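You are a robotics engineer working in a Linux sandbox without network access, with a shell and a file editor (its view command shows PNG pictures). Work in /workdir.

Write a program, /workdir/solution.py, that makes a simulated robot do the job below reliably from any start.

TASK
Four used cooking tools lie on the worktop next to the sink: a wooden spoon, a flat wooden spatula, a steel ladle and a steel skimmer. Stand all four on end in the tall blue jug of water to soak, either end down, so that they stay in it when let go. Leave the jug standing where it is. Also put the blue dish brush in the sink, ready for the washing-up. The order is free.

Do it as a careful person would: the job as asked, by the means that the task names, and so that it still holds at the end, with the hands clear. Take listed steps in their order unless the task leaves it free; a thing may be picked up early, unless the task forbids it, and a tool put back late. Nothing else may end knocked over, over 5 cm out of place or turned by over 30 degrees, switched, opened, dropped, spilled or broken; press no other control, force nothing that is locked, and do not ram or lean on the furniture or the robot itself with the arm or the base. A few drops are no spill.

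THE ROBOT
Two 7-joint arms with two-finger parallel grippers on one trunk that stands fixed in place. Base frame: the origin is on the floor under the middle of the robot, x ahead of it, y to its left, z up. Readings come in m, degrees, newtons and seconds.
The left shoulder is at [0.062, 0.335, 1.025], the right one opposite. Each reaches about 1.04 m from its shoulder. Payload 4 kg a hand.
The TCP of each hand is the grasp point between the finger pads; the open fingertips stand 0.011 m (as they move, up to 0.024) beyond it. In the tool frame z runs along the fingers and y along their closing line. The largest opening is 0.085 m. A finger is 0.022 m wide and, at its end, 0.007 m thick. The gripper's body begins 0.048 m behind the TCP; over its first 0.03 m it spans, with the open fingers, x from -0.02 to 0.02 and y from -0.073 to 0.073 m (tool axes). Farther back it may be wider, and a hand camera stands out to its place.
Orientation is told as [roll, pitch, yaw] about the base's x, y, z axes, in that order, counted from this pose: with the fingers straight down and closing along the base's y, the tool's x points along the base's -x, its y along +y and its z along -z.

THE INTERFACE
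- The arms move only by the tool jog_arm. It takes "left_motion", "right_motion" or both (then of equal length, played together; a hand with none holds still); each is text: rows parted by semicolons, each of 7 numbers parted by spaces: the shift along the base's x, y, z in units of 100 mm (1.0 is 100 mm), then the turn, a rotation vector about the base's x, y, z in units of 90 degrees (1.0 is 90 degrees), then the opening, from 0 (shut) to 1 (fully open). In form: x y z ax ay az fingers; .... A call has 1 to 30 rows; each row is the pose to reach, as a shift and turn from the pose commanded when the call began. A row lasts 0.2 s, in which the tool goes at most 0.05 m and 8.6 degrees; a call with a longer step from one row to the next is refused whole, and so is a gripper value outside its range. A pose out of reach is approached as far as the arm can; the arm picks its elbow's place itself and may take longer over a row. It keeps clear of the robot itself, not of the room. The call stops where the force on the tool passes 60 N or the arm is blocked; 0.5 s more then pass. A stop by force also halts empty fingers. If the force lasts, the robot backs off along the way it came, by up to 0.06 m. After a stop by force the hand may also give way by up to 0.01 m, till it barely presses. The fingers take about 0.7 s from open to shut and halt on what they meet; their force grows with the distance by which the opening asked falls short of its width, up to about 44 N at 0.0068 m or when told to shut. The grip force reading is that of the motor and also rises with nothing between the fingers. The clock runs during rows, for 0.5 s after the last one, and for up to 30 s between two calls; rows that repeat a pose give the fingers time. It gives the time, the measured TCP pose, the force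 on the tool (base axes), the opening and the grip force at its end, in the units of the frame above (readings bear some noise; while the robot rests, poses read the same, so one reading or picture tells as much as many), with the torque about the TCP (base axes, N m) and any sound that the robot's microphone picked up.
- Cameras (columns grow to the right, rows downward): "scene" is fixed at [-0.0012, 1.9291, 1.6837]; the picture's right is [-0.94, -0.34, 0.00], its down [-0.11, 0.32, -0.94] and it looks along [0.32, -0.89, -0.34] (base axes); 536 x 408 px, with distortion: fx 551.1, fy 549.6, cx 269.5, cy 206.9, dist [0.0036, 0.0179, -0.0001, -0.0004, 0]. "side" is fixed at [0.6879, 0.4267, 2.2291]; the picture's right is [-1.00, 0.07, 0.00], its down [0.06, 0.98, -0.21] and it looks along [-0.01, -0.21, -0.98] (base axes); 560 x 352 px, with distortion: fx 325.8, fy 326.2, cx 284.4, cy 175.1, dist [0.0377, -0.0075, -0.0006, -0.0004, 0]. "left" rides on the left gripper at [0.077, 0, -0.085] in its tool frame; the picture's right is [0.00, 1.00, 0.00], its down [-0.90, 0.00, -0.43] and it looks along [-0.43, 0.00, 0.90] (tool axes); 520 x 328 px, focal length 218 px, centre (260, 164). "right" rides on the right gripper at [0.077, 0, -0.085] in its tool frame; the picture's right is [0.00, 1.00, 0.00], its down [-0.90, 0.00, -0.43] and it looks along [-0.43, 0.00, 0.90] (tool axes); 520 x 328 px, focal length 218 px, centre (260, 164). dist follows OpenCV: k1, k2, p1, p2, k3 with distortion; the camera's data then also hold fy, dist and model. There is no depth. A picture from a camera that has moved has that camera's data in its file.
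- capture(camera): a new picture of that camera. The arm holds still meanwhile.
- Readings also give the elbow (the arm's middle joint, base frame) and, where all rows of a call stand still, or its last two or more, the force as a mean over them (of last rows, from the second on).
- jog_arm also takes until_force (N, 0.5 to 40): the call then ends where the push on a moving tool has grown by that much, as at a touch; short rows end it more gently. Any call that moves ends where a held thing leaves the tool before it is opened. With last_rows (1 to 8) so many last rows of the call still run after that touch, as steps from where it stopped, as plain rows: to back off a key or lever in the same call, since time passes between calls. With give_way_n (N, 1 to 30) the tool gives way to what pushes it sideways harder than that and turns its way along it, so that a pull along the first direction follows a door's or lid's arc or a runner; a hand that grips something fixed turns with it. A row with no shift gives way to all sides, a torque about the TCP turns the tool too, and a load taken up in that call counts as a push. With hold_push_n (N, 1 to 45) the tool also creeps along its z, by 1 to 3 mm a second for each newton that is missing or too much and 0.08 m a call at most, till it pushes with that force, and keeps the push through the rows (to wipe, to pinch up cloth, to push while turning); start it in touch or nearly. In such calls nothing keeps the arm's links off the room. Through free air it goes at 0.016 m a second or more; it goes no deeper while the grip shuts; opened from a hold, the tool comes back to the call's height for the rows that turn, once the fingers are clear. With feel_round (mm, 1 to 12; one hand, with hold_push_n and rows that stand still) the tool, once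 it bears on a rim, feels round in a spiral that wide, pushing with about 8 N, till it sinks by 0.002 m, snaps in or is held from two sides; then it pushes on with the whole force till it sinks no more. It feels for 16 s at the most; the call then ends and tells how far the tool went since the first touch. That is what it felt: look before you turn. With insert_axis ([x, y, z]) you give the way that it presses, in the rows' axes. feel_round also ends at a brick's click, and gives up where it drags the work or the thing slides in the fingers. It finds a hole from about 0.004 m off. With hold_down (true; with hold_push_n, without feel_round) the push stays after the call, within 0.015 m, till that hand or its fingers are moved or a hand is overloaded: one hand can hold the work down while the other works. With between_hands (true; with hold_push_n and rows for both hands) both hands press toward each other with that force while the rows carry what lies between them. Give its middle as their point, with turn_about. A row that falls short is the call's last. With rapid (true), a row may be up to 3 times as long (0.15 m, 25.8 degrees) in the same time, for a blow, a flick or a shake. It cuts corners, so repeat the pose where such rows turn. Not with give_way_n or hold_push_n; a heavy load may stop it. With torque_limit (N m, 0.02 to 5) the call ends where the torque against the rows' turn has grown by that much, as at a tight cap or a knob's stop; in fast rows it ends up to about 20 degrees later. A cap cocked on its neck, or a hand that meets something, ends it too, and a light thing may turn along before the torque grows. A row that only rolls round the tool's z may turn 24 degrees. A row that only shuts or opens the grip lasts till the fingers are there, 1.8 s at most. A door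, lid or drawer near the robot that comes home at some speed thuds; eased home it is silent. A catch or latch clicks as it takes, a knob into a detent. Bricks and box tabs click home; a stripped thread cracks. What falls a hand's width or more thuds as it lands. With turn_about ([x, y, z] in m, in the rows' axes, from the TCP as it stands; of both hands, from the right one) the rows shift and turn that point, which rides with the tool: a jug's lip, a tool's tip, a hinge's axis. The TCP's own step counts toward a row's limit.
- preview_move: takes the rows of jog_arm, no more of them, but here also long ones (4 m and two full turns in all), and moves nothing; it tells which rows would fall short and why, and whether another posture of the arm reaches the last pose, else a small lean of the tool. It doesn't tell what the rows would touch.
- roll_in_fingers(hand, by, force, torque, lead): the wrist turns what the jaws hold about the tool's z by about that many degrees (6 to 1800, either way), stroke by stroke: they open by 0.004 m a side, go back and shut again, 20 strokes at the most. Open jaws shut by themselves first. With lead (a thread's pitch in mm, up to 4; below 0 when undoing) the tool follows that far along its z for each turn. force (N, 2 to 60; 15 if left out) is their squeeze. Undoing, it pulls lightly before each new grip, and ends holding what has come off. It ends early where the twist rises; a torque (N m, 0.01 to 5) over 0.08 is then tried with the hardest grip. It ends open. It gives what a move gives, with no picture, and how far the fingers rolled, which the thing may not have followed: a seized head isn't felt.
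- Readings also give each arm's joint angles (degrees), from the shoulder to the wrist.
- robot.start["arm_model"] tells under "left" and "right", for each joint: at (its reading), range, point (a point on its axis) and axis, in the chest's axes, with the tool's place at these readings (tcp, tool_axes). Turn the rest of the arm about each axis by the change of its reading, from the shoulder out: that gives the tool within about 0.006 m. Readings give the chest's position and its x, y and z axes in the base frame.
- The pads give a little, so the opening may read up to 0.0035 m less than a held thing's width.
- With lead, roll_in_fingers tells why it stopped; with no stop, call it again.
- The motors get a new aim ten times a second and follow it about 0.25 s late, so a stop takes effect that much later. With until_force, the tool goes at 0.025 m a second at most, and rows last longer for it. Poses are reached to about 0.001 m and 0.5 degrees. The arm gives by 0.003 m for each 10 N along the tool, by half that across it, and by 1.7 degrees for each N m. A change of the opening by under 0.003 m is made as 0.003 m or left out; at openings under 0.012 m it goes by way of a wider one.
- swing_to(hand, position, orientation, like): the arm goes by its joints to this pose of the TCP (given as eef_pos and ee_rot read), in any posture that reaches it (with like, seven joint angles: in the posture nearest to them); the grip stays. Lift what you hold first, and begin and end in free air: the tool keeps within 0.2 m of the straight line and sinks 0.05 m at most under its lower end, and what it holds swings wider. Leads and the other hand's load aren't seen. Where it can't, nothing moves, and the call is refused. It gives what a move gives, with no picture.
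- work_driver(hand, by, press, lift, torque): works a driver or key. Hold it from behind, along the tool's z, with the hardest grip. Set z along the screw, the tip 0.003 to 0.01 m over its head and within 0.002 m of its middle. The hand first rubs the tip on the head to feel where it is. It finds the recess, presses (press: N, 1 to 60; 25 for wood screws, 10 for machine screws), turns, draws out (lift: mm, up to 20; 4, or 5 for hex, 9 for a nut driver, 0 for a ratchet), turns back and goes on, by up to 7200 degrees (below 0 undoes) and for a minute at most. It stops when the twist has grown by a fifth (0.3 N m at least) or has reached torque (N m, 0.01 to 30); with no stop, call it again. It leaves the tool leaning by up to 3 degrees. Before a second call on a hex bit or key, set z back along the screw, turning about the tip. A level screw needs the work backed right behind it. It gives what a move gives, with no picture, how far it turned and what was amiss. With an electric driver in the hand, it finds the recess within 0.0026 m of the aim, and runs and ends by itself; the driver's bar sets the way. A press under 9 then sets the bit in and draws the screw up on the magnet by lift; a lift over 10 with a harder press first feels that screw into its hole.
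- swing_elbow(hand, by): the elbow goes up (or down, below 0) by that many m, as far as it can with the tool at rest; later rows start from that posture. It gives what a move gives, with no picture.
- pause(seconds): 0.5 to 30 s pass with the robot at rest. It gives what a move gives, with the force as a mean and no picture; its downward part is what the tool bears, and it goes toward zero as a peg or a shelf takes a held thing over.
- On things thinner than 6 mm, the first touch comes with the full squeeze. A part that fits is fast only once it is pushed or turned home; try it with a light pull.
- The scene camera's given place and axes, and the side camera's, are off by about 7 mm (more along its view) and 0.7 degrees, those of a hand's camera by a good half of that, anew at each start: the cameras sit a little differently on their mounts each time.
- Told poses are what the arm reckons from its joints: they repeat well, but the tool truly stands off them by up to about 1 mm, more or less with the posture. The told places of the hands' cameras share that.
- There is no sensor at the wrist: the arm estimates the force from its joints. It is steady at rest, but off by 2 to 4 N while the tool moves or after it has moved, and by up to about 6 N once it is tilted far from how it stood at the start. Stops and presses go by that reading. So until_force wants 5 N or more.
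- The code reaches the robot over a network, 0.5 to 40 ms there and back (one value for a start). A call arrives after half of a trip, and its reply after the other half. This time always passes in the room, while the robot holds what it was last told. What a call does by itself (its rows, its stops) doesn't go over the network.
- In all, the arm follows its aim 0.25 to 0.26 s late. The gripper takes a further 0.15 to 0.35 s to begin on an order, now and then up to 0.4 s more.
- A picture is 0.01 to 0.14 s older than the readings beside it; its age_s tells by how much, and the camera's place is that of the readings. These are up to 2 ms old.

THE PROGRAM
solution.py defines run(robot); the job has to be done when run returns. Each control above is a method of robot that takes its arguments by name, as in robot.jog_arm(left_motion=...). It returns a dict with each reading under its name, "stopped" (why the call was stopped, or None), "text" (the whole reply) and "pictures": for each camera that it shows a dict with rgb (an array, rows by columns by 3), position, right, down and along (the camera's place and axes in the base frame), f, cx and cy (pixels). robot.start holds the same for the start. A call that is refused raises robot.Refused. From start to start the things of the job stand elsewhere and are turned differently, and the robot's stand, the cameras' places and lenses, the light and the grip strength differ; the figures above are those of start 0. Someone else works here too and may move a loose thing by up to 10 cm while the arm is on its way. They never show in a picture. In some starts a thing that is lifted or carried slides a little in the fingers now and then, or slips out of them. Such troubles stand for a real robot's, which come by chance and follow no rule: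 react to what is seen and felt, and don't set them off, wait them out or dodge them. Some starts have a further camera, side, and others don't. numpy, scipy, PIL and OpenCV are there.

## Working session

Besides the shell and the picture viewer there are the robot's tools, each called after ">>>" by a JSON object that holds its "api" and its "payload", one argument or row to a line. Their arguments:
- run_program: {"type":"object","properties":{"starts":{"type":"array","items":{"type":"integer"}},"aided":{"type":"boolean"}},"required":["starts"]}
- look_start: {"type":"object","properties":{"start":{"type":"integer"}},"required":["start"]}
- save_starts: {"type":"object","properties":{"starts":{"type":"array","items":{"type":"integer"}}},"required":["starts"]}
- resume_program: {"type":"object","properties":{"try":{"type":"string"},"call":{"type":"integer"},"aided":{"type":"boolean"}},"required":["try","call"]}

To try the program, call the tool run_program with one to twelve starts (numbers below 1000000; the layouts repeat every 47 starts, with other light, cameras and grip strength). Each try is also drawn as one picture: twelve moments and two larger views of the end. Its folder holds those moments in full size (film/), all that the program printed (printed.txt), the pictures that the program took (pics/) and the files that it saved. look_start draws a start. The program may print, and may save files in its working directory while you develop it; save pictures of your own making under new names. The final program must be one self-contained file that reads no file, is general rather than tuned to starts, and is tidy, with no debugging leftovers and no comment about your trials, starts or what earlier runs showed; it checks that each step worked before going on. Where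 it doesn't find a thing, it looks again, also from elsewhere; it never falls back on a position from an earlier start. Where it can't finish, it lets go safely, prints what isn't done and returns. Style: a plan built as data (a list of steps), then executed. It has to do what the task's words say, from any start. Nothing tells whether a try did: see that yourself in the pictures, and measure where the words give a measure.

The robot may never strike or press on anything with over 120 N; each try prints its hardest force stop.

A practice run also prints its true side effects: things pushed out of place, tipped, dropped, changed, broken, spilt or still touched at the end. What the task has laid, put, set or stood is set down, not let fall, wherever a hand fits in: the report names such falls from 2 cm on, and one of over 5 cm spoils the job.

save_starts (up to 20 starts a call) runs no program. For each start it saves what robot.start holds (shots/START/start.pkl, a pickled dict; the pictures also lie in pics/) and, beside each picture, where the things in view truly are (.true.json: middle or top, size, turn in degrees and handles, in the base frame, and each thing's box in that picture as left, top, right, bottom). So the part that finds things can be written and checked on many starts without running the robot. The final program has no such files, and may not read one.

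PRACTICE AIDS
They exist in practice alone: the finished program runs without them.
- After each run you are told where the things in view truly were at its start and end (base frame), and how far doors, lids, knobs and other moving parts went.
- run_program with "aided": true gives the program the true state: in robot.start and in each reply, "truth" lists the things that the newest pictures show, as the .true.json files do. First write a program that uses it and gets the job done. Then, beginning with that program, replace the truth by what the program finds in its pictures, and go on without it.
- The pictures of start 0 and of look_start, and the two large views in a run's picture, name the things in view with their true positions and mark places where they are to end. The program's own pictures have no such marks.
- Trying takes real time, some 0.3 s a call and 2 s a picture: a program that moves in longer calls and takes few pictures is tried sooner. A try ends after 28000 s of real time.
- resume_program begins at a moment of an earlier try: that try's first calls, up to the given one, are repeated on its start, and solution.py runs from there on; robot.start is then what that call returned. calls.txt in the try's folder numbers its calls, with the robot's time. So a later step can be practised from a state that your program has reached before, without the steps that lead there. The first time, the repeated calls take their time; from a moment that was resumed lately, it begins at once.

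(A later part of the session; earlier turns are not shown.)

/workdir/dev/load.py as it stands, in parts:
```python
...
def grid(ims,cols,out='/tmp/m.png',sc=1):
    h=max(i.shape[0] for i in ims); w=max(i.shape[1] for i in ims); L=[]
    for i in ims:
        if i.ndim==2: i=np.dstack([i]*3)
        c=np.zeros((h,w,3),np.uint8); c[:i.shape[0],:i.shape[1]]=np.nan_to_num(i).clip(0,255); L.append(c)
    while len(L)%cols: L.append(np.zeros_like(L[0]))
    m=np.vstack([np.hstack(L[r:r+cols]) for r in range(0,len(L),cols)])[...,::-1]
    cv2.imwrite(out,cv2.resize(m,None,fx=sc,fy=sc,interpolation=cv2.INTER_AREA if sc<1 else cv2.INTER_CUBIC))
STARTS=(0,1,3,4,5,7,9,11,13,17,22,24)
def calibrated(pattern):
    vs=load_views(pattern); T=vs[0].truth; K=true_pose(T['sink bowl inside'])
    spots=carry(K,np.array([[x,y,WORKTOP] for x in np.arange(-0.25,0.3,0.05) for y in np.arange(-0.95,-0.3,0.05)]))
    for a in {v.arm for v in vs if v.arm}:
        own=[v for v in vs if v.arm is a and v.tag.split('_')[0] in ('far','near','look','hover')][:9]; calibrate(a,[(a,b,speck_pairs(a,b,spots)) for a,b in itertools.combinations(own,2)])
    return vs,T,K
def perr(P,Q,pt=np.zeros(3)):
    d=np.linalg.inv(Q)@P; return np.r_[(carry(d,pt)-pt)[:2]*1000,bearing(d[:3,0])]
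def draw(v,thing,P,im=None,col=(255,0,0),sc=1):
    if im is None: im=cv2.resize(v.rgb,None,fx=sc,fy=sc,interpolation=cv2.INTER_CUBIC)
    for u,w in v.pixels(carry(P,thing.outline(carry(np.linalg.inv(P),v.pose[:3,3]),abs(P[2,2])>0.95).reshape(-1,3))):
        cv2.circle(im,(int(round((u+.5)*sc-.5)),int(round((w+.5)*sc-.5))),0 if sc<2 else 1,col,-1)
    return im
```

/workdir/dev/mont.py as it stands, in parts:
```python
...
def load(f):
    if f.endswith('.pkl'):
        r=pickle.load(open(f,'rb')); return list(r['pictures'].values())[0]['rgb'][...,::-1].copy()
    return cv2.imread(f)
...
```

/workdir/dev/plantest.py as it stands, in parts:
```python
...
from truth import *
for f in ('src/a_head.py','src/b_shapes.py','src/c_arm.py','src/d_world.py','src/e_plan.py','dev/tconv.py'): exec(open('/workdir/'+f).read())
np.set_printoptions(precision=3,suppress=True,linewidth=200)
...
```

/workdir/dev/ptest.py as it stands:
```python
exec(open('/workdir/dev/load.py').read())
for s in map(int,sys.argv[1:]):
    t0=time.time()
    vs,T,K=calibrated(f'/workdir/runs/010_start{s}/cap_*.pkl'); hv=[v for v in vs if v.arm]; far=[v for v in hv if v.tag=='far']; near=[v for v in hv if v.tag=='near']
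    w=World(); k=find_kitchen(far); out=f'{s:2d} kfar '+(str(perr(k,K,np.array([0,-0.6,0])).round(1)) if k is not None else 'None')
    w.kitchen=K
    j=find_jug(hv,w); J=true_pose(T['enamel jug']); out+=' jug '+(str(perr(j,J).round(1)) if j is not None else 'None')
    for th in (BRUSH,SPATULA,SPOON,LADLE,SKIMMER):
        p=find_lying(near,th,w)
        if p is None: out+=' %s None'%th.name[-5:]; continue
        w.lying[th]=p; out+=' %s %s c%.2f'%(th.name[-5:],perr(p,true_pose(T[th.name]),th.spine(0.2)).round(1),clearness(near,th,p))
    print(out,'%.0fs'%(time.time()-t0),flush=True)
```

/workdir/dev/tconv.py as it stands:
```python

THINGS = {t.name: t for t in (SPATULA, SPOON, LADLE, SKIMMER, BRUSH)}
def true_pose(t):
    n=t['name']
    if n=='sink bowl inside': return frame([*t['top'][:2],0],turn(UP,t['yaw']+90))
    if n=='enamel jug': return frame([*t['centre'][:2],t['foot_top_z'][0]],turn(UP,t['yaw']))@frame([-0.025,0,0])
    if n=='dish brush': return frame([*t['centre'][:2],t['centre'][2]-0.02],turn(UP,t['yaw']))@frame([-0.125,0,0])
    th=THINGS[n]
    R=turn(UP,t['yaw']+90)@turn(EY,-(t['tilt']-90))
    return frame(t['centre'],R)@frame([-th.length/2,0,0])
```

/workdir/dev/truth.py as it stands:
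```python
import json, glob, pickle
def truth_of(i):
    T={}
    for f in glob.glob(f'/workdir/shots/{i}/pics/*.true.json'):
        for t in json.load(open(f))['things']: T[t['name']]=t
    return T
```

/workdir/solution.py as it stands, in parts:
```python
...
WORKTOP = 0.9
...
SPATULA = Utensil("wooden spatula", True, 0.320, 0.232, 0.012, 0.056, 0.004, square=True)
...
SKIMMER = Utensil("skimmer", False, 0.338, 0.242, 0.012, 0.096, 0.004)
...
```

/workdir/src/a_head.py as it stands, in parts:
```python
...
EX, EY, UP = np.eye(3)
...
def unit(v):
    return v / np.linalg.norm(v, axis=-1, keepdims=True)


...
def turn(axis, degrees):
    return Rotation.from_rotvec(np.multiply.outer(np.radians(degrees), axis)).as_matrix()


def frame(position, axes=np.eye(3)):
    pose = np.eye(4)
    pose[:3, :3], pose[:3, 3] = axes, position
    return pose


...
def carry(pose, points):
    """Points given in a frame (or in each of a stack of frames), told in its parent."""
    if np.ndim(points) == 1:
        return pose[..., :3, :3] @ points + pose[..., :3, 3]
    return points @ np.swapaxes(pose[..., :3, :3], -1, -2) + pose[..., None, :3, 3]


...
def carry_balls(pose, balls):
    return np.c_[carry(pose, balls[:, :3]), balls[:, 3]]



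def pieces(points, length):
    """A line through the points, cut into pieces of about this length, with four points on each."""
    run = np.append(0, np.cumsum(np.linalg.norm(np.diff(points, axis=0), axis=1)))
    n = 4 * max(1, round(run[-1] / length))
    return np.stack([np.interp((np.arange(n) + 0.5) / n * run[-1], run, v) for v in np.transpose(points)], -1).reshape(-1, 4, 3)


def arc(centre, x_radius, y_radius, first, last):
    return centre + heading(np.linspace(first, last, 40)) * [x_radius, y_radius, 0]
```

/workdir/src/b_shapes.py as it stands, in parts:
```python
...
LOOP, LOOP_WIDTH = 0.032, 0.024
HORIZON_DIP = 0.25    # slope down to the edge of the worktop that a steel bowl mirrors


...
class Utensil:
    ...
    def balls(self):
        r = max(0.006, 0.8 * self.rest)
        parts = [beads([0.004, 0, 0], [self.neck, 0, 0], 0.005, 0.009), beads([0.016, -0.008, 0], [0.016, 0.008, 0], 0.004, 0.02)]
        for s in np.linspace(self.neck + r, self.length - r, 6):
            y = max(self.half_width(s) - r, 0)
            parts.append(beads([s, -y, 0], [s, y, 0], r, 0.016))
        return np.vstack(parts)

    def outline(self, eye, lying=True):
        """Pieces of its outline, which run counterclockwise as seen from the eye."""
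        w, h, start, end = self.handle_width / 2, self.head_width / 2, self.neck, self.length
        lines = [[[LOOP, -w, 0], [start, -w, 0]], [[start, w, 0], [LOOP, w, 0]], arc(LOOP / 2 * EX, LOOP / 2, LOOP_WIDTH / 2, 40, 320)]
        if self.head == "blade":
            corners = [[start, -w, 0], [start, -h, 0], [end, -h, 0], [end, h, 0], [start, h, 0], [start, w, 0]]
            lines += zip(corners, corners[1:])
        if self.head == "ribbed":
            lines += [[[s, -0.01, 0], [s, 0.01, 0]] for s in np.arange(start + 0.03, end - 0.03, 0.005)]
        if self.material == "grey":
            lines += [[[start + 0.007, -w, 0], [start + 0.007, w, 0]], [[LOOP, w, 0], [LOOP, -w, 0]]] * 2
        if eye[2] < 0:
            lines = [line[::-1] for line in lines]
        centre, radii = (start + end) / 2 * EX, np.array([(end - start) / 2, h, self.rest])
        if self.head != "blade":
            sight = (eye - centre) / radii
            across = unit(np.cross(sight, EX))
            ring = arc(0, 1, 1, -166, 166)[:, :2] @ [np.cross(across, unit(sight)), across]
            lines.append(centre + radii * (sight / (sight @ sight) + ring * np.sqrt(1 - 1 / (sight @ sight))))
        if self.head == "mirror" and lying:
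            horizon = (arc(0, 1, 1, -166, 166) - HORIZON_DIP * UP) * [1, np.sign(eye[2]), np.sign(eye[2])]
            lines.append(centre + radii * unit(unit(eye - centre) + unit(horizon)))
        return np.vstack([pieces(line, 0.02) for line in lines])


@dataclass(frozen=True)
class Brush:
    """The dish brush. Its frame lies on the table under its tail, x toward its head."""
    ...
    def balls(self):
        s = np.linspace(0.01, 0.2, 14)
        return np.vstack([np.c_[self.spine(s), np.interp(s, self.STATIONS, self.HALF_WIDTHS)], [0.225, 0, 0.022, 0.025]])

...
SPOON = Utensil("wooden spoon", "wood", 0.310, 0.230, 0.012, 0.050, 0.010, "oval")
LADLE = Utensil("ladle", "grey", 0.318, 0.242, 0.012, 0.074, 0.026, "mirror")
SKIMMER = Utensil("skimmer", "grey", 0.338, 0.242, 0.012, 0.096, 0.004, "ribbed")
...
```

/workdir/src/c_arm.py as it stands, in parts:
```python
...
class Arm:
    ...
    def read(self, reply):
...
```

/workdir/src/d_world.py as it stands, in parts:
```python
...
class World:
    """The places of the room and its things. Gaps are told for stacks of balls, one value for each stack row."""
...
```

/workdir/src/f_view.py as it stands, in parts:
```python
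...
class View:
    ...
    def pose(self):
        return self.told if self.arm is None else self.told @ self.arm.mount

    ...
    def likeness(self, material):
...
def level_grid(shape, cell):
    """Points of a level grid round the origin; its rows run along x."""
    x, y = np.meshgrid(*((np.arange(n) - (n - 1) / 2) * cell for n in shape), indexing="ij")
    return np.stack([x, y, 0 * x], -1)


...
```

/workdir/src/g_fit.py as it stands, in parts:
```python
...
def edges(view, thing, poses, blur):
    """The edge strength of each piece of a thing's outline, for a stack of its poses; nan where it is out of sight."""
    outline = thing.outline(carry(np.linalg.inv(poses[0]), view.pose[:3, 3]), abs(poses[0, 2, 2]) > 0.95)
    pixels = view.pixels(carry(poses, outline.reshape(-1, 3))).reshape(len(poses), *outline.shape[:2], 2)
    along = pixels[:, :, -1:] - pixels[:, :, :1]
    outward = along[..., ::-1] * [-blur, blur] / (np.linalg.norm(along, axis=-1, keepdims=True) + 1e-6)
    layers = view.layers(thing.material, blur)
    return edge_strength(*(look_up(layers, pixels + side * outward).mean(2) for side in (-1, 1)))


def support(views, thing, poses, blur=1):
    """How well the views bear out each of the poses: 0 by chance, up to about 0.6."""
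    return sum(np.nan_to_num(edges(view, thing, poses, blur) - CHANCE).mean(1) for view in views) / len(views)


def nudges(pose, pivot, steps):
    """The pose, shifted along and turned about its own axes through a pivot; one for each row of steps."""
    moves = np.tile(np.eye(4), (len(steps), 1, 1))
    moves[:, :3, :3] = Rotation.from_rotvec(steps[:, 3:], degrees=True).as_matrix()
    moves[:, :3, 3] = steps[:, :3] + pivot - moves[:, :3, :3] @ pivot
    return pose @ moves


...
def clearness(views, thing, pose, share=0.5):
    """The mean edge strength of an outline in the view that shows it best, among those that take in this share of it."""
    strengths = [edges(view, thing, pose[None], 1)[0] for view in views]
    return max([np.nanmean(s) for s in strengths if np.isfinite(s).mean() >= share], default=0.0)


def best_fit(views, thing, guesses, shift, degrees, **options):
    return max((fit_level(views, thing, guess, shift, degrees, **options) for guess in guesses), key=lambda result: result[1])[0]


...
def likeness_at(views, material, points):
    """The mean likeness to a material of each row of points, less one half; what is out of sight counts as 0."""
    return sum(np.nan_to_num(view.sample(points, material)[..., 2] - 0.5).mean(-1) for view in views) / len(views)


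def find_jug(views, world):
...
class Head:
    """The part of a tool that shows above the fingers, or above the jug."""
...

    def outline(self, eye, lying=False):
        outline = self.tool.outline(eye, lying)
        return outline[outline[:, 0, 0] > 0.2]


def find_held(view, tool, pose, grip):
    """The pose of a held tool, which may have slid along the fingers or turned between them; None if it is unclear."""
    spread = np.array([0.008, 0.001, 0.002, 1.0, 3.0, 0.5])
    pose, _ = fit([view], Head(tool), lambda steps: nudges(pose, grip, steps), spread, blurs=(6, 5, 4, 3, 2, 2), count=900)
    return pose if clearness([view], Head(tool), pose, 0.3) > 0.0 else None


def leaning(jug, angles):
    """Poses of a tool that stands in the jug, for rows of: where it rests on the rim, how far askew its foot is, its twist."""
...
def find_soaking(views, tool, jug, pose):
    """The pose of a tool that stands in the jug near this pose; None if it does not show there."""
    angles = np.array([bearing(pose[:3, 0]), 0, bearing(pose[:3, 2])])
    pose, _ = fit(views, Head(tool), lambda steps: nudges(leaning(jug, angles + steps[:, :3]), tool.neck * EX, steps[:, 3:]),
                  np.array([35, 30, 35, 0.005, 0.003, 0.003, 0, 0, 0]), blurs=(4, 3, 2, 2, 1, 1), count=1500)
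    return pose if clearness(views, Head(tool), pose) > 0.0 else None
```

View /tmp/m.png

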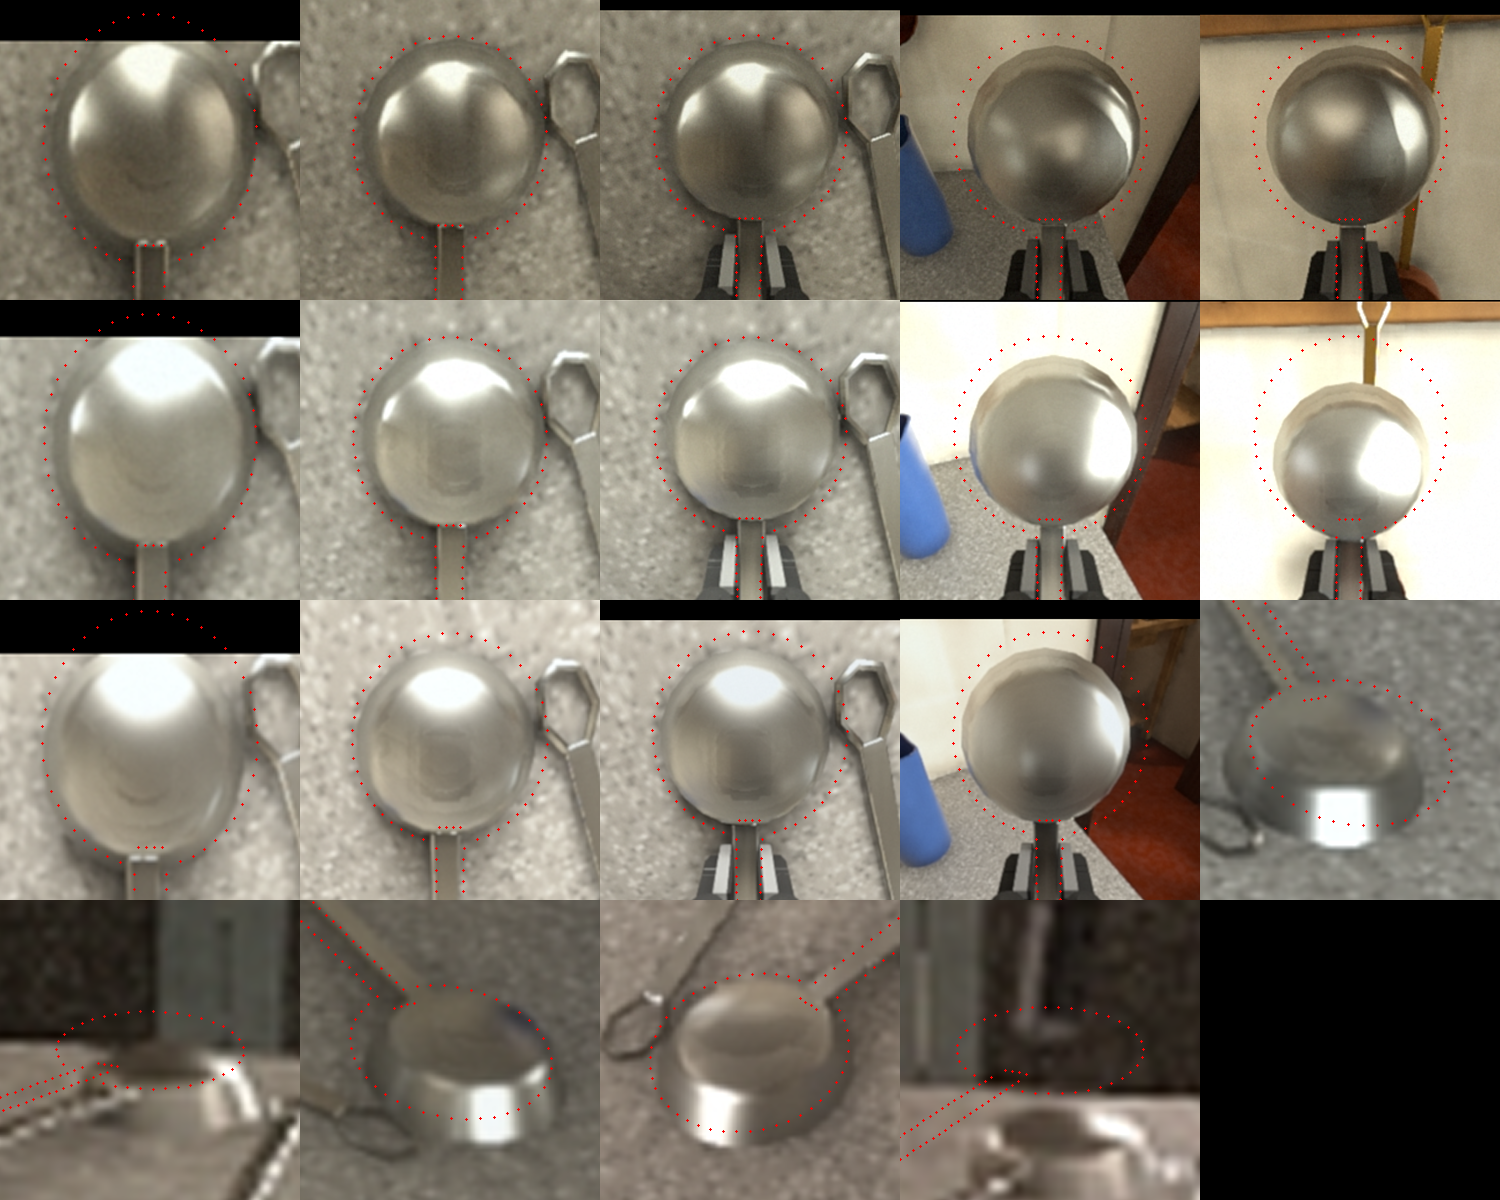

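```bash
cd /workdir; python3 - <<'E'
import re
p='src/b_shapes.py'; s=open(p).read()
s=s.replace('''HORIZON_DIP = 0.25    # slope down to the edge of the worktop that a steel bowl mirrors
''','''BOWL = ((1.0, -0.013), (0.82, 0.002), (0.5, 0.011))    # rings of the ladle's bowl: share of its width, height
''')
old=s[s.index("        if eye[2] < 0:\n"):s.index("        return np.vstack([pieces(line, 0.02) for line in lines])\n\n\n@dataclass(frozen=True)\nclass Brush")]
new='''        rings = [arc([(start + end) / 2, 0, z], share * (end - start) / 2, share * h, -166, 166)
                 for share, z in (BOWL if self.head == "bowl" else [(1.0, 0.0)])]
        if self.head == "bowl":
            lines.append(rings[1])
        if eye[2] < 0:
            lines = [line[::-1] for line in lines]
        if self.head != "blade":
            lines.append(silhouette(np.vstack(rings), eye))
'''
s=s.replace(old,new).replace('0.318, 0.242, 0.012, 0.074, 0.026, "mirror"','0.318, 0.242, 0.012, 0.076, 0.026, "bowl"')
s=s.replace("def outline(self, eye, lying=True):","def outline(self, eye):")
open(p,'w').write(s)
p='src/a_head.py'; s=open(p).read()
s=s.replace("carry(pose, balls[:, :3]), balls[:, 3]]\n\n\n\n","carry(pose, balls[:, :3]), balls[:, 3]]\n\n\n")
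s+='''

def silhouette(points, eye):
    """The closed line round a convex body's points, counterclockwise as seen from the eye."""
    sight = unit(eye - points.mean(0))
    across = unit(np.cross(sight, EX))
    flat = (points - eye) @ np.c_[np.cross(across, sight), across] / ((eye - points) @ sight)[:, None]
    hull = cv2.convexHull(1000 * flat.astype(np.float32), returnPoints=False).ravel()
    return points[np.append(hull, hull[0])]

'''
open(p,'w').write(s)
p='src/g_fit.py'; s=open(p).read()
s=s.replace("view.pose[:3, 3]), abs(poses[0, 2, 2]) > 0.95)","view.pose[:3, 3]))").replace("def outline(self, eye, lying=False):\n        outline = self.tool.outline(eye, lying)","def outline(self, eye):\n        outline = self.tool.outline(eye)")
open(p,'w').write(s)
p='dev/load.py'; s=open(p).read()
s=s.replace(",abs(P[2,2])>0.95)",")")
open(p,'w').write(s)
E
cat > /tmp/t.py <<'E'
exec(open('/workdir/dev/load.py').read())
o=SPOON.outline(UP+0.25*EX); print(o[-6:,0])
data=[]
for run in ('009_start2','009_start9'):
    vs,T,K=calibrated(f'/workdir/runs/{run}/cap_*.pkl')
    L=[v for v in vs if v.tag.endswith('ladle')]; P0=true_pose(L[0].truth['ladle']); sh=[v for v in L if v.tag.startswith('shut')][0]; H=np.linalg.inv(sh.tcp)@P0
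    for v in L:
        k=v.tag.split('_')[0]
        if k in('look','hover','shut'): data.append((v,P0))
        elif k in('jugview','entry') and run[-1]=='2': data.append((v,v.tcp@H))
for s in STARTS:
    vs,T,K=calibrated(f'/workdir/runs/010_start{s}/cap_*.pkl')
    data+=[(v,true_pose(T['ladle'])) for v in vs[2:4]]
def score(b):
    global BOWL; BOWL=b
    st=np.array([[x,y,0,0,0,0] for x in np.arange(-3,3.1,1)*1e-3 for y in np.arange(-3,3.1,1)*1e-3])
    return np.mean([support([v],Head(LADLE),nudges(P,0*UP,st),1 if v.tag=='near' else 2).max() for v,P in data])
for z0 in (-0.013,-0.011):
  for s0 in (1.0,0.96):
    for z1 in (-0.002,0.001,0.004,0.007):
        print(z0,s0,z1,[round(score(((s0,z0),(s1,z1),(0.5,0.011))),3) for s1 in (0.7,0.74,0.78,0.82,0.86)],flush=True)
E
python3 /tmp/t.py
```

```text
[[ 0.306 -0.011  0.   ]
 [ 0.308  0.008  0.   ]
 [ 0.292  0.021  0.   ]
 [ 0.272  0.025  0.   ]
 [ 0.251  0.022  0.   ]
 [ 0.234  0.011  0.   ]]
-0.013 1.0 -0.002 [np.float32(0.295), np.float32(0.315), np.float32(0.344), np.float32(0.359), np.float32(0.34)]
-0.013 1.0 0.001 [np.float32(0.303), np.float32(0.333), np.float32(0.372), np.float32(0.372), np.float32(0.34)]
-0.013 1.0 0.004 [np.float32(0.319), np.float32(0.362), np.float32(0.385), np.float32(0.364), np.float32(0.308)]
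-0.013 1.0 0.007 [np.float32(0.341), np.float32(0.379), np.float32(0.369), np.float32(0.322), np.float32(0.265)]
-0.013 0.96 -0.002 [np.float32(0.278), np.float32(0.298), np.float32(0.329), np.float32(0.343), np.float32(0.337)]
-0.013 0.96 0.001 [np.float32(0.288), np.float32(0.325), np.float32(0.359), np.float32(0.362), np.float32(0.335)]
-0.013 0.96 0.004 [np.float32(0.309), np.float32(0.35), np.float32(0.377), np.float32(0.357), np.float32(0.317)]
-0.013 0.96 0.007 [np.float32(0.325), np.float32(0.371), np.float32(0.372), np.float32(0.332), np.float32(0.273)]
-0.011 1.0 -0.002 [np.float32(0.285), np.float32(0.304), np.float32(0.328), np.float32(0.342), np.float32(0.33)]
-0.011 1.0 0.001 [np.float32(0.292), np.float32(0.323), np.float32(0.352), np.float32(0.358), np.float32(0.331)]
-0.011 1.0 0.004 [np.float32(0.302), np.float32(0.343), np.float32(0.374), np.float32(0.354), np.float32(0.307)]
-0.011 1.0 0.007 [np.float32(0.327), np.float32(0.368), np.float32(0.363), np.float32(0.323), np.float32(0.262)]
-0.011 0.96 -0.002 [np.float32(0.281), np.float32(0.3), np.float32(0.325), np.float32(0.34), np.float32(0.329)]
-0.011 0.96 0.001 [np.float32(0.288), np.float32(0.324), np.float32(0.354), np.float32(0.355), np.float32(0.328)]
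-0.011 0.96 0.004 [np.float32(0.308), np.float32(0.346), np.float32(0.371), np.float32(0.351), np.float32(0.31)]
-0.011 0.96 0.007 [np.float32(0.323), np.float32(0.365), np.float32(0.365), np.float32(0.326), np.float32(0.268)]
```

```bash
cd /workdir; sed -i 's/BOWL = ((1.0, -0.013), (0.82, 0.002), (0.5, 0.011))/BOWL = ((1.0, -0.013), (0.77, 0.005), (0.4, 0.012))/' src/b_shapes.py
sed -i 's/spread = np.array(\[0.008, 0.001, 0.002, 1.0, 3.0, 0.5\])/spread = np.array([0.008, 0.001, 0, 0, 3.0, 0])/' src/g_fit.py
cat > /tmp/t.py <<'E'
exec(open('/workdir/dev/load.py').read())
names={t.name.split()[-1]:t for t in THINGS.values()}
for run in ('009_start2','009_start9'):
    vs,T,K=calibrated(f'/workdir/runs/{run}/cap_*.pkl')
    for v in vs:
        if '_' not in v.tag: continue
        k,n=v.tag.split('_'); th=names[n]
        if k=='shut':
            P0=true_pose(v.truth[th.name])
            g=carry(np.linalg.inv(P0),v.tcp[:3,3])[0]
            if g<0.14: P0=P0@frame([th.length,0,0],turn(UP,180)); g=th.length-g
            H=np.linalg.inv(v.tcp)@P0; H[1,3]-=carry(H,g*EX)[1]
        if k in('lift','jugview','entry','mid','lean') and v.width>0.004:
            t0=time.time(); P=find_held(v,th,v.tcp@H,g*EX); d=np.linalg.inv(v.tcp@H)@P
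            off=carry(np.linalg.inv(v.tcp@H),np.array(v.truth[th.name]['centre']))-th.length/2*EX
            print(run[-1],v.tag.ljust(16),'slide',((carry(d,g*EX)-g*EX)*1000).round(1),'pitch %.1f'%np.degrees(np.arcsin(d[2,0])),'mid off',((carry(d,th.length/2*EX)-th.length/2*EX)*1000).round(1),'true',(off*1000).round(1),'c %.2f'%clearness([v],Head(th),P,0.3),'%.1fs'%(time.time()-t0))
E
python3 /tmp/t.py; python3 dev/ptest.py 0 5 9 22 | cut -c150-
```

```text
2 lift_spatula     slide [-4.  -0.1 -0. ] pitch -0.7 mid off [-4.  -0.1  0.7] true [ 0.3  0.2 -0.1] c 0.77 0.1s
2 jugview_spatula  slide [-4.  -1.5 -0. ] pitch -0.7 mid off [-4.  -1.5  0.7] true [-0.7 -0.3  0. ] c 0.75 0.1s
2 entry_spatula    slide [-4.8 -1.4 -0. ] pitch -0.4 mid off [-4.8 -1.4  0.4] true [-0.5 -0.4 -0.2] c 0.79 0.1s
2 mid_spatula      slide [-3.6 -1.5  0. ] pitch 0.0 mid off [-3.6 -1.5 -0. ] true [-0.4 -0.2 -0.1] c 0.80 0.1s
2 lean_spatula     slide [-4.6 -1.3  0. ] pitch 0.5 mid off [-4.6 -1.3 -0.5] true [-0.5  0.4 -0.3] c 0.75 0.1s
2 lift_ladle       slide [ 0.8 -0.2 -0. ] pitch -1.9 mid off [ 0.9 -0.2  2.2] true [ 0.   0.2 -0.2] c 0.47 0.1s
2 jugview_ladle    slide [-0.3 -2.6  0. ] pitch -2.5 mid off [-0.3 -2.6  2.9] true [-0.2 -0.2 -0.5] c 0.43 0.1s
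2 entry_ladle      slide [-0.6 -1.1  0. ] pitch -1.4 mid off [-0.6 -1.1  1.6] true [-1.1  0.6  0. ] c 0.47 0.1s
2 mid_ladle        slide [-1.5 -0.2  0. ] pitch -1.6 mid off [-1.5 -0.2  1.8] true [-1.1 -0.5 -0.2] c 0.52 0.1s
2 lean_ladle       slide [-1.1  0.1  0. ] pitch -2.7 mid off [-1.   0.1  3.1] true [-0.5  0.  -0. ] c 0.42 0.1s
2 lift_skimmer     slide [-3.1 -2.   0. ] pitch -4.3 mid off [-3.  -2.   4.2] true [-0.2 -0.4 -0.3] c 0.32 0.1s
2 jugview_skimmer  slide [-1.7 -1.7 -0. ] pitch 0.5 mid off [-1.7 -1.7 -0.4] true [-0.7 -0.1  0.2] c 0.49 0.1s
2 entry_skimmer    slide [-1.6 -1.4  0. ] pitch 0.3 mid off [-1.5 -1.4 -0.3] true [-0.9 -0.6 -0.6] c 0.46 0.1s
2 mid_skimmer      slide [-1.7 -1.  -0. ] pitch -0.2 mid off [-1.7 -1.   0.1] true [-0.6  0.2 -0.1] c 0.48 0.1s
2 lean_skimmer     slide [-1.6 -1.8  0. ] pitch -1.4 mid off [-1.6 -1.8  1.4] true [-0.5  0.1  1.3] c 0.50 0.1s
2 lift_spoon       slide [-1.5  0.2 -0. ] pitch -1.3 mid off [-1.5  0.2  1.2] true [-0.3  0.2 -0.2] c 0.62 0.1s
2 jugview_spoon    slide [-0.3 -1.5  0. ] pitch -1.4 mid off [-0.3 -1.5  1.4] true [-0.   0.3 -0.1] c 0.59 0.1s
2 entry_spoon      slide [-0.7 -0.9 -0. ] pitch 0.5 mid off [-0.7 -0.9 -0.5] true [-0.6 -0.4 -0.1] c 0.65 0.1s
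2 mid_spoon        slide [-0.9 -0.8  0. ] pitch 0.1 mid off [-0.9 -0.8 -0.1] true [-0.9 -0.9 -0.5] c 0.56 0.1s
2 lean_spoon       slide [-1.2 -1.6  0. ] pitch -2.5 mid off [-1.1 -1.6  2.4] true [-0.7  0.6  2.5] c 0.61 0.1s
9 lift_spatula     slide [ 1.   0.6 -0. ] pitch -0.8 mid off [1.  0.6 0.8] true [ 0.6 -0.1 -0.4] c 0.71 0.1s
9 jugview_spatula  slide [ 0.4 -0.9  0. ] pitch -1.0 mid off [ 0.4 -0.9  1. ] true [ 0.6  0.  -0.5] c 0.70 0.1s
9 entry_spatula    slide [-1.9 -0.5  0. ] pitch -1.3 mid off [-1.9 -0.5  1.3] true [-0.2  0.6 -0.2] c 0.57 0.1s
9 mid_spatula      slide [-1.8 -0.2 -0. ] pitch -0.8 mid off [-1.8 -0.2  0.8] true [-0.5  0.2 -0. ] c 0.58 0.1s
9 lift_ladle       slide [ 0.6 -0.8  0. ] pitch -1.0 mid off [ 0.6 -0.8  1.2] true [-0.8  0.2 -0. ] c 0.36 0.1s
9 jugview_ladle    slide [-2.7 -2.2 -0. ] pitch -4.7 mid off [-2.4 -2.2  5.5] true [-2.2  0.4  2.1] c 0.54 0.1s
9 entry_ladle      slide [-11.6  -0.5   0. ] pitch -8.1 mid off [-11.   -0.5   9.4] true [-12.1   0.2  -2. ] c 0.50 0.1s
9 mid_ladle        slide [-11.2  -0.6  -0. ] pitch -7.8 mid off [-10.6  -0.6   9.1] true [-12.    0.2  -1.9] c 0.51 0.1s
9 lean_ladle       slide [-11.4  -0.1   0. ] pitch -8.4 mid off [-10.7  -0.1   9.7] true [-12.6   0.5  -2.1] c 0.50 0.1s
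9 lift_skimmer     slide [-1.5 -0.8  0. ] pitch -3.4 mid off [-1.4 -0.8  3.3] true [ 0.1  0.  -0.5] c 0.40 0.1s
9 jugview_skimmer  slide [-1.2 -1.  -0. ] pitch 0.2 mid off [-1.2 -1.  -0.2] true [-0.1 -0.3 -0.5] c 0.58 0.1s
9 lift_skimmer     slide [4.2 1.6 0. ] pitch -0.7 mid off [4.2 1.6 0.7] true [ 0.2 -0.3 -0.1] c 0.29 0.1s
9 lift_skimmer     slide [-1.3  0.4  0. ] pitch 0.3 mid off [-1.3  0.4  0.1] true [-0.4  0.6  0.7] c 0.52 0.1s
9 lift_skimmer     slide [2.6 1.3 0. ] pitch -3.1 mid off [2.7 1.3 3. ] true [-0.2 -0.   0.5] c 0.29 0.1s
9 lift_skimmer     slide [3.  1.3 0. ] pitch -2.9 mid off [3.1 1.3 2.9] true [-0.1 -0.2 -0.3] c 0.29 0.1s
9 lift_spoon       slide [-0.6  0.8 -0. ] pitch -0.2 mid off [-0.6  0.8  0.2] true [ 0.3  0.3 -0.4] c 0.62 0.1s
9 lift_spoon       slide [37.1 -1.2 -0. ] pitch -3.1 mid off [37.2 -1.2  3.1] true [ 0.2 -0.2 -7.6] c 0.21 0.0s
9 jugview_spoon    slide [43.1 -0.6  0. ] pitch -0.5 mid off [43.1 -0.6  0.5] true [  0.1   0.3 -13.6] c 0.35 0.1s
9 entry_spoon      slide [22.2 -1.3 -0. ] pitch -0.1 mid off [22.2 -1.3  0.1] true [ -3.3   0.5 -10.3] c 0.37 0.1s
9 mid_spoon        slide [22.6 -2.7 -0. ] pitch -2.1 mid off [22.6 -2.7  2.1] true [-3.7 -0.3 -5.6] c 0.19 0.1s
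9 lean_spoon       slide [41.8 -2.8 -0. ] pitch -1.0 mid off [41.8 -2.8  1. ] true [-3.1 -0.2 -3.3] c 0.28 0.1s
 c0.58 immer [-0.2  3.9  0.2] c0.52 8s
.6] c0.61 immer [-1.4  0.6 -0.2] c0.49 8s
.52 immer [-0.1  0.9 -0.4] c0.41 8s
.8] c0.56 immer [-0.6  0.4  0.3] c0.49 9s
```

```bash
cd /workdir; cat > /tmp/t.py <<'E'
exec(open('/workdir/dev/load.py').read())
names={t.name.split()[-1]:t for t in THINGS.values()}
ims=[]
for run in ('009_start2','009_start9'):
    vs,T,K=calibrated(f'/workdir/runs/{run}/cap_*.pkl'); J=true_pose(T['enamel jug']); S={}; w=World(); w.kitchen=K
    for v in vs:
        if '_' not in v.tag: continue
        k,n=v.tag.split('_'); th=names[n]
        if k=='shut': P0=true_pose(v.truth[th.name]); H=np.linalg.inv(v.tcp)@P0
        if k=='lean' and not (run[-1]=='9' and th is SPOON): S[th]=v.tcp@H
        if k in('check','jugview'):
            im=v.rgb.copy(); j=find_jug([v],w); o=f'{run[-1]} {v.tag} jug '+(str(perr(j,J).round(1)) if j is not None else 'None')
            for t in (SPATULA,LADLE,SKIMMER,SPOON):
                P=find_soaking([v],t,J,S.get(t,leaning(J,np.array([[60,0,180.]]))[0]))
                if P is None: continue
                if t in S:
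                    draw(v,t,P,im); o+=' | %s %s c%.2f'%(t.name[-5:],((carry(P,t.length/2*EX)-v.truth[t.name]['centre'])*1000).round(),clearness([v],Head(t),P))
                    if k=='check': S[t]=P
                else: o+=' | (%s c%.2f)'%(t.name[-5:],clearness([v],Head(t),P))
            print(o); ims.append(im)
grid(ims,4,sc=0.9)
E
python3 /tmp/t.py
```

```text
2 jugview_spatula jug [-1.   0.8  3. ] | (ladle c0.23) | (immer c0.23)
2 check_spatula jug None | atula [ 3. -0. -4.] c0.73 | (ladle c0.29) | (immer c0.37) | (spoon c0.49)
2 jugview_ladle jug [0.  0.1 3. ] | atula [-2. -1. -1.] c0.78 | (ladle c0.33) | (immer c0.60) | (spoon c0.59)
2 check_ladle jug None | atula [ 1. -2. -2.] c0.78 | ladle [ 6. -1. -3.] c0.59 | (immer c0.50) | (spoon c0.47)
2 jugview_skimmer jug [-1.6  1.  -1. ] | atula [-3. -2.  0.] c0.78 | ladle [ 4.  1. -6.] c0.54 | (immer c0.52) | (spoon c0.57)
2 check_skimmer jug None | atula [-1. -2. -2.] c0.53 | ladle [ 3. -2. -1.] c0.67 | immer [ 2. -1. -2.] c0.61 | (spoon c0.48)
2 jugview_spoon jug [-1.5  0.8  3. ] | atula [-0. -2. -1.] c0.50 | ladle [ 0. -5. -5.] c0.52 | immer [-32.   6.   4.] c0.72 | (spoon c0.46)
2 check_spoon jug None | atula [-1. -2. -3.] c0.51 | ladle [ 1. -3. -5.] c0.46 | immer [ 2. -1. -2.] c0.62 | spoon [-0. -1. -0.] c0.69
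9 jugview_spatula jug [-1.3  3.9  1. ] | (ladle c0.19) | (immer c0.21)
9 check_spatula jug None | atula [-1. -2. -1.] c0.75 | (ladle c0.31) | (immer c0.21) | (spoon c0.45)
9 jugview_ladle jug [-1.4  3.4  1. ] | atula [ 0. -2. -2.] c0.80 | (ladle c0.32) | (immer c0.35) | (spoon c0.53)
9 check_ladle jug None | atula [ 1. -6. -4.] c0.75 | ladle [ 9. -1. -5.] c0.59 | (immer c0.55) | (spoon c0.45)
9 jugview_skimmer jug [-1.4  3.   1. ] | atula [-3. -1. -0.] c0.81 | ladle [ 5. -0. -3.] c0.57 | (immer c0.49) | (spoon c0.56)
9 jugview_spoon jug [-1.4  3.3  1. ] | atula [-3. -0. -1.] c0.80 | ladle [ 6. -0. -3.] c0.58 | (immer c0.52) | (spoon c0.52)
9 check_spoon jug None | atula [-1. -2. -4.] c0.75 | ladle [ 0. -5. -2.] c0.57 | (immer c0.41) | (spoon c0.60)
```

View /tmp/m.png

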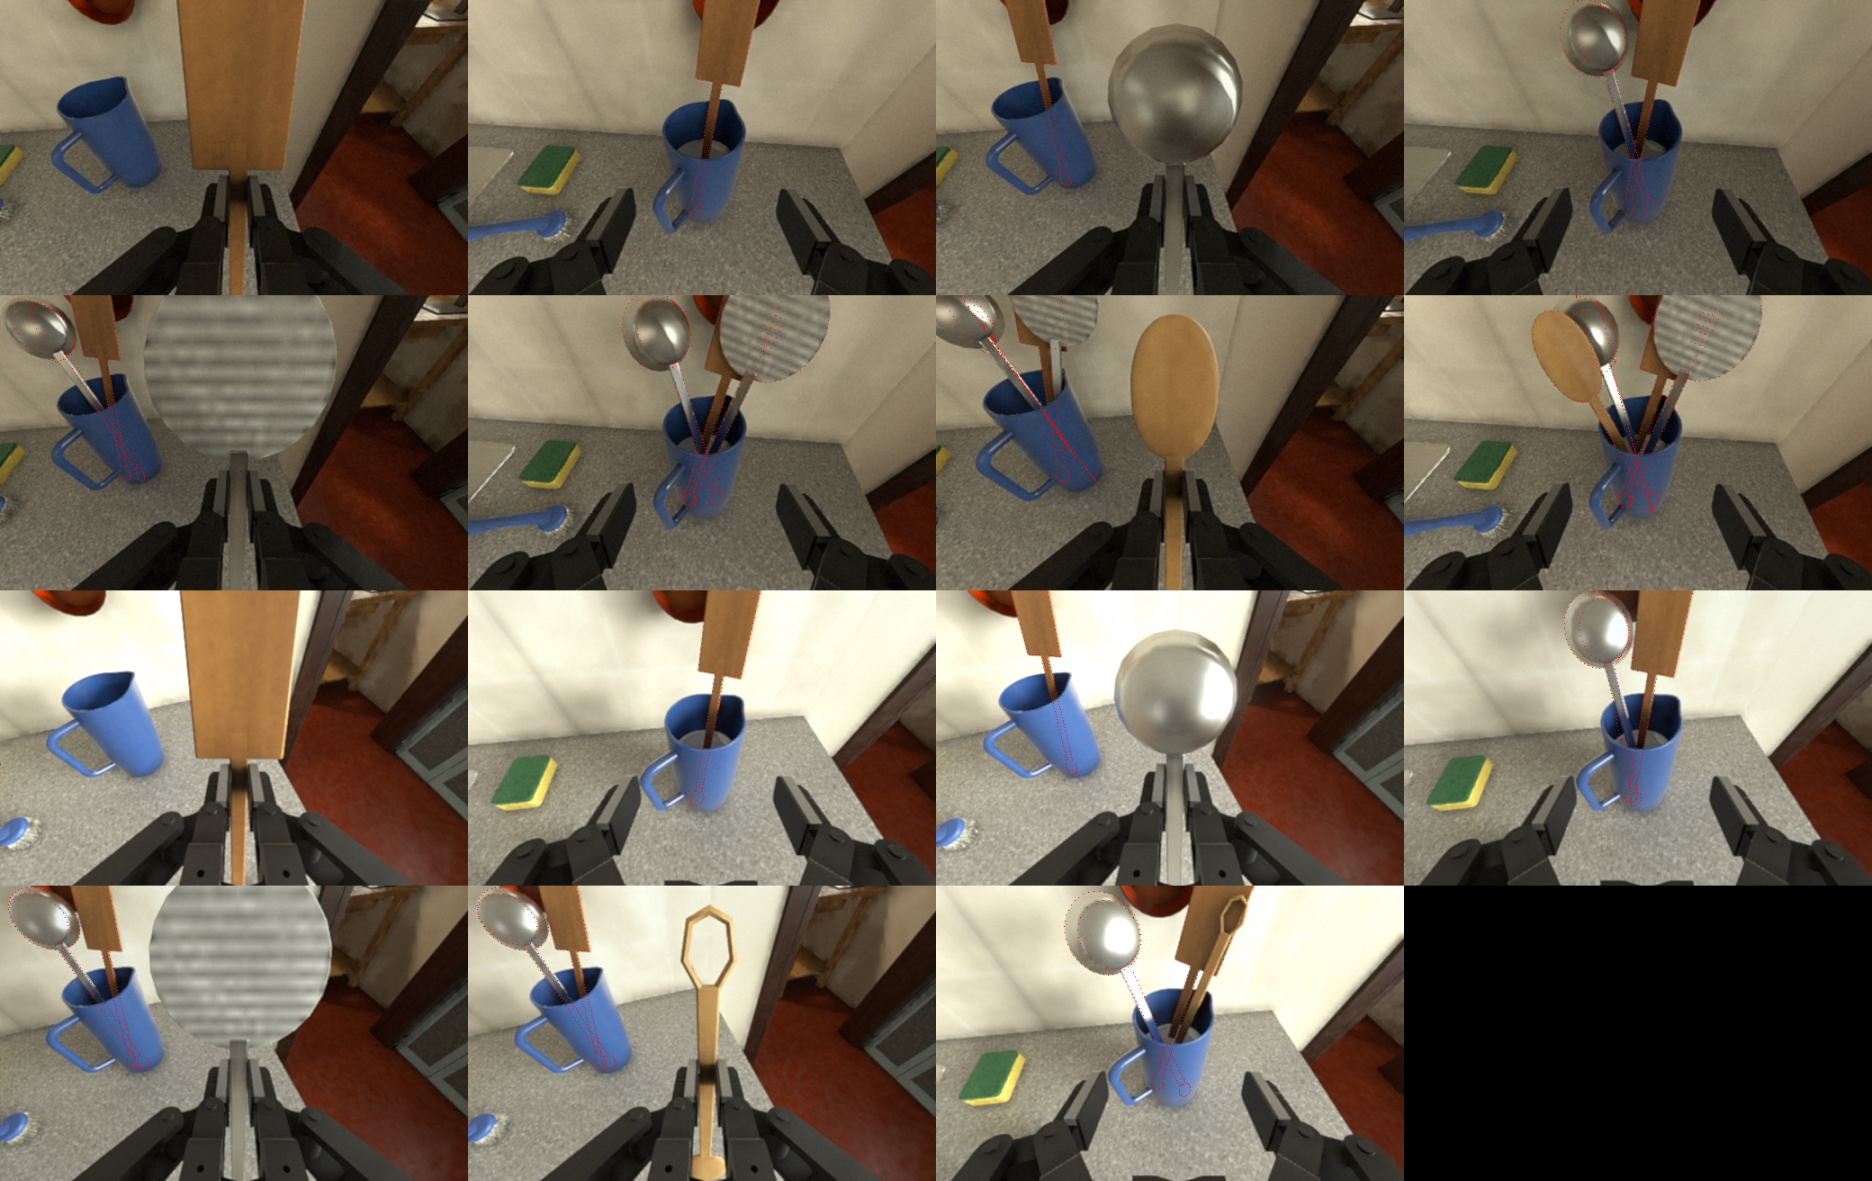

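```bash
cd /workdir; cat > /tmp/t.py <<'E'
exec(open('/workdir/dev/load.py').read())
ims=[]
for run in ('009_start2','009_start9'):
    vs,T,K=calibrated(f'/workdir/runs/{run}/cap_*.pkl'); J=true_pose(T['enamel jug']); w=World(); w.kitchen=K
    for v in vs:
        k=v.tag.split('_')[0]
        if k in('check','jugview','after','lean','look'):
            spots = carry(K, level_grid((66, 76), 0.01).reshape(-1, 3) + [0.02, -0.63, WORKTOP])
            body = np.vstack([arc(z * UP, 0.035, 0.035, 0, 351)[::5] for z in (0.02, 0.07, 0.12, 0.18)])
            guess = frame(spots[likeness_at([v], "blue", spots[:, None] + body).argmax()])
            p=best_fit([v],JUG,[guess],(0.015,0.015),0,blurs=(5,4,3,2,1,1,1)); q=best_fit([v],JUG,[J],(0.005,0.005),0)
            e=edges(v,JUG,J[None],1)[0]
            print(run[-1],v.tag.ljust(16),perr(guess,J)[:2].round(),perr(p,J)[:2].round(1),'%.2f'%clearness([v],JUG,p,0.3),'local',perr(q,J)[:2].round(1),'%.2f'%clearness([v],JUG,q,0.3),'share %.2f'%np.isfinite(e).mean())
            if v.tag in('check_ladle','lean_ladle','after_ladle'): ims.append(draw(v,JUG,q)); ims.append(v.likeness('blue')*255)
grid(ims,4,sc=0.8)
E
python3 /tmp/t.py
```

```text
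2 look_spatula     [63. 20.] [16.5 22.1] 0.00 local [-2.3 -2. ] 0.00 share 0.00
2 jugview_spatula  [-4. -3.] [-1.   0.8] 0.52 local [-0.9  0.8] 0.52 share 1.00
2 lean_spatula     [310. 504.] [310.1 504.4] 0.00 local [-1.3  2.1] 0.00 share 0.00
2 after_spatula    [-21. -12.] [-1.   3.2] 0.47 local [-1.1  3.2] 0.47 share 0.33
2 check_spatula    [14.  6.] [-1.1  2.1] 0.37 local [-1.   2.1] 0.37 share 1.00
2 look_ladle       [310. 504.] [310.1 504.4] 0.00 local [ 8.1 -5.8] 0.00 share 0.00
2 jugview_ladle    [5. 1.] [0.  0.1] 0.49 local [0.  0.1] 0.49 share 1.00
2 lean_ladle       [ 203. -167.] [ 206.5 -178.5] 0.00 local [0. 0.] 0.00 share 0.00
2 after_ladle      [-4. 19.] [-20.9  30.1] 0.26 local [1.4 3.1] 0.00 share 0.27
2 check_ladle      [ -8. -17.] [-2.2  1.5] 0.35 local [-2.6  1.6] 0.35 share 1.00
2 look_skimmer     [510. 112.] [514.4  80.3] 0.00 local [0. 0.] 0.00 share 0.00
2 jugview_skimmer  [ -8. -17.] [-1.6  1. ] 0.42 local [-1.7  0.9] 0.42 share 1.00
2 lean_skimmer     [310. 504.] [310.1 504.4] 0.00 local [0. 0.] 0.00 share 0.00
2 after_skimmer    [14.  6.] [-4.   8.8] 0.35 local [-4.   8.7] 0.35 share 0.30
2 check_skimmer    [14.  6.] [-1.1  1.6] 0.36 local [-1.1  1.6] 0.36 share 1.00
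2 look_spoon       [ 263. -350.] [ 253.9 -343.1] 0.00 local [0. 0.] 0.00 share 0.00
2 jugview_spoon    [10. 15.] [-1.5  0.8] 0.43 local [-1.6  0.9] 0.43 share 1.00
2 lean_spoon       [ 208. -176.] [ 225.2 -172.4] 0.00 local [0. 0.] 0.00 share 0.00
2 after_spoon      [-21. -12.] [7.3 2.8] 0.32 local [7.3 2.9] 0.32 share 0.33
2 check_spoon      [14.  6.] [-1.9  1.2] 0.33 local [-1.9  1.2] 0.33 share 1.00
9 look_spatula     [203. -65.] [179.8 -79.4] 0.00 local [1.1 6.6] 0.00 share 0.00
9 look_spatula     [51. 49.] [19.1 42.5] 0.00 local [-0.5 -2.2] 0.00 share 0.00
9 jugview_spatula  [-4.  2.] [-1.3  3.9] 0.52 local [-1.4  3.8] 0.52 share 1.00
9 lean_spatula     [-21.  13.] [-6.  -0.4] 0.00 local [-6.  -0.4] 0.00 share 0.03
9 after_spatula    [-16. -14.] [-2.9  4.3] 0.44 local [-2.8  4.4] 0.44 share 0.30
9 check_spatula    [ 1. 11.] [-6.8 -0.8] 0.37 local [-7.7 -1.8] 0.37 share 1.00
9 look_ladle       [-2. 24.] [2.1 1.3] 0.00 local [2.1 1.4] 0.00 share 0.09
9 jugview_ladle    [-4.  2.] [-1.4  3.4] 0.51 local [-1.3  3.2] 0.51 share 1.00
9 lean_ladle       [-13. -64.] [ -9.5 -28.3] 0.00 local [ 0. -0.] 0.00 share 0.00
9 after_ladle      [-7. 16.] [-25.9  17. ] 0.28 local [-11.3  13.1] 0.34 share 0.18
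9 check_ladle      [ 1. 11.] [-7.1 -2. ] 0.38 local [-7.1 -2. ] 0.38 share 1.00
9 look_skimmer     [411. 313.] [424.9 298.1] 0.00 local [ 0. -0.] 0.00 share 0.00
9 jugview_skimmer  [ 7. 19.] [-1.4  3. ] 0.46 local [-1.3  3. ] 0.46 share 1.00
9 look_skimmer     [-7. 16.] [2.1 1.2] 0.47 local [2.1 1.2] 0.47 share 0.39
9 look_skimmer     [ 1. 11.] [2.  1.5] 0.48 local [1.9 1.5] 0.48 share 0.30
9 look_skimmer     [-7. 16.] [-0.8  0.7] 0.00 local [-0.9  0.7] 0.00 share 0.15
9 look_skimmer     [-7. 16.] [0.1 0.6] 0.00 local [0.1 0.6] 0.00 share 0.18
9 look_spoon       [201. -15.] [209.3  -1.8] 0.00 local [ 0. -0.] 0.00 share 0.00
9 look_spoon       [  6. -53.] [-2.6  2. ] 0.00 local [-2.5  2. ] 0.00 share 0.28
9 jugview_spoon    [ 7. 19.] [-1.4  3.3] 0.50 local [-1.4  3.4] 0.50 share 1.00
9 lean_spoon       [ 37. 565.] [ 37.4 565.1] 0.00 local [-9.4 -0.2] 0.00 share 0.00
9 after_spoon      [ 1. 11.] [-2.4  7.5] 0.30 local [5.7 3.8] 0.31 share 0.36
9 check_spoon      [ 1. 11.] [-6.7 -1.2] 0.33 local [-7.6 -2.4] 0.33 share 1.00
```

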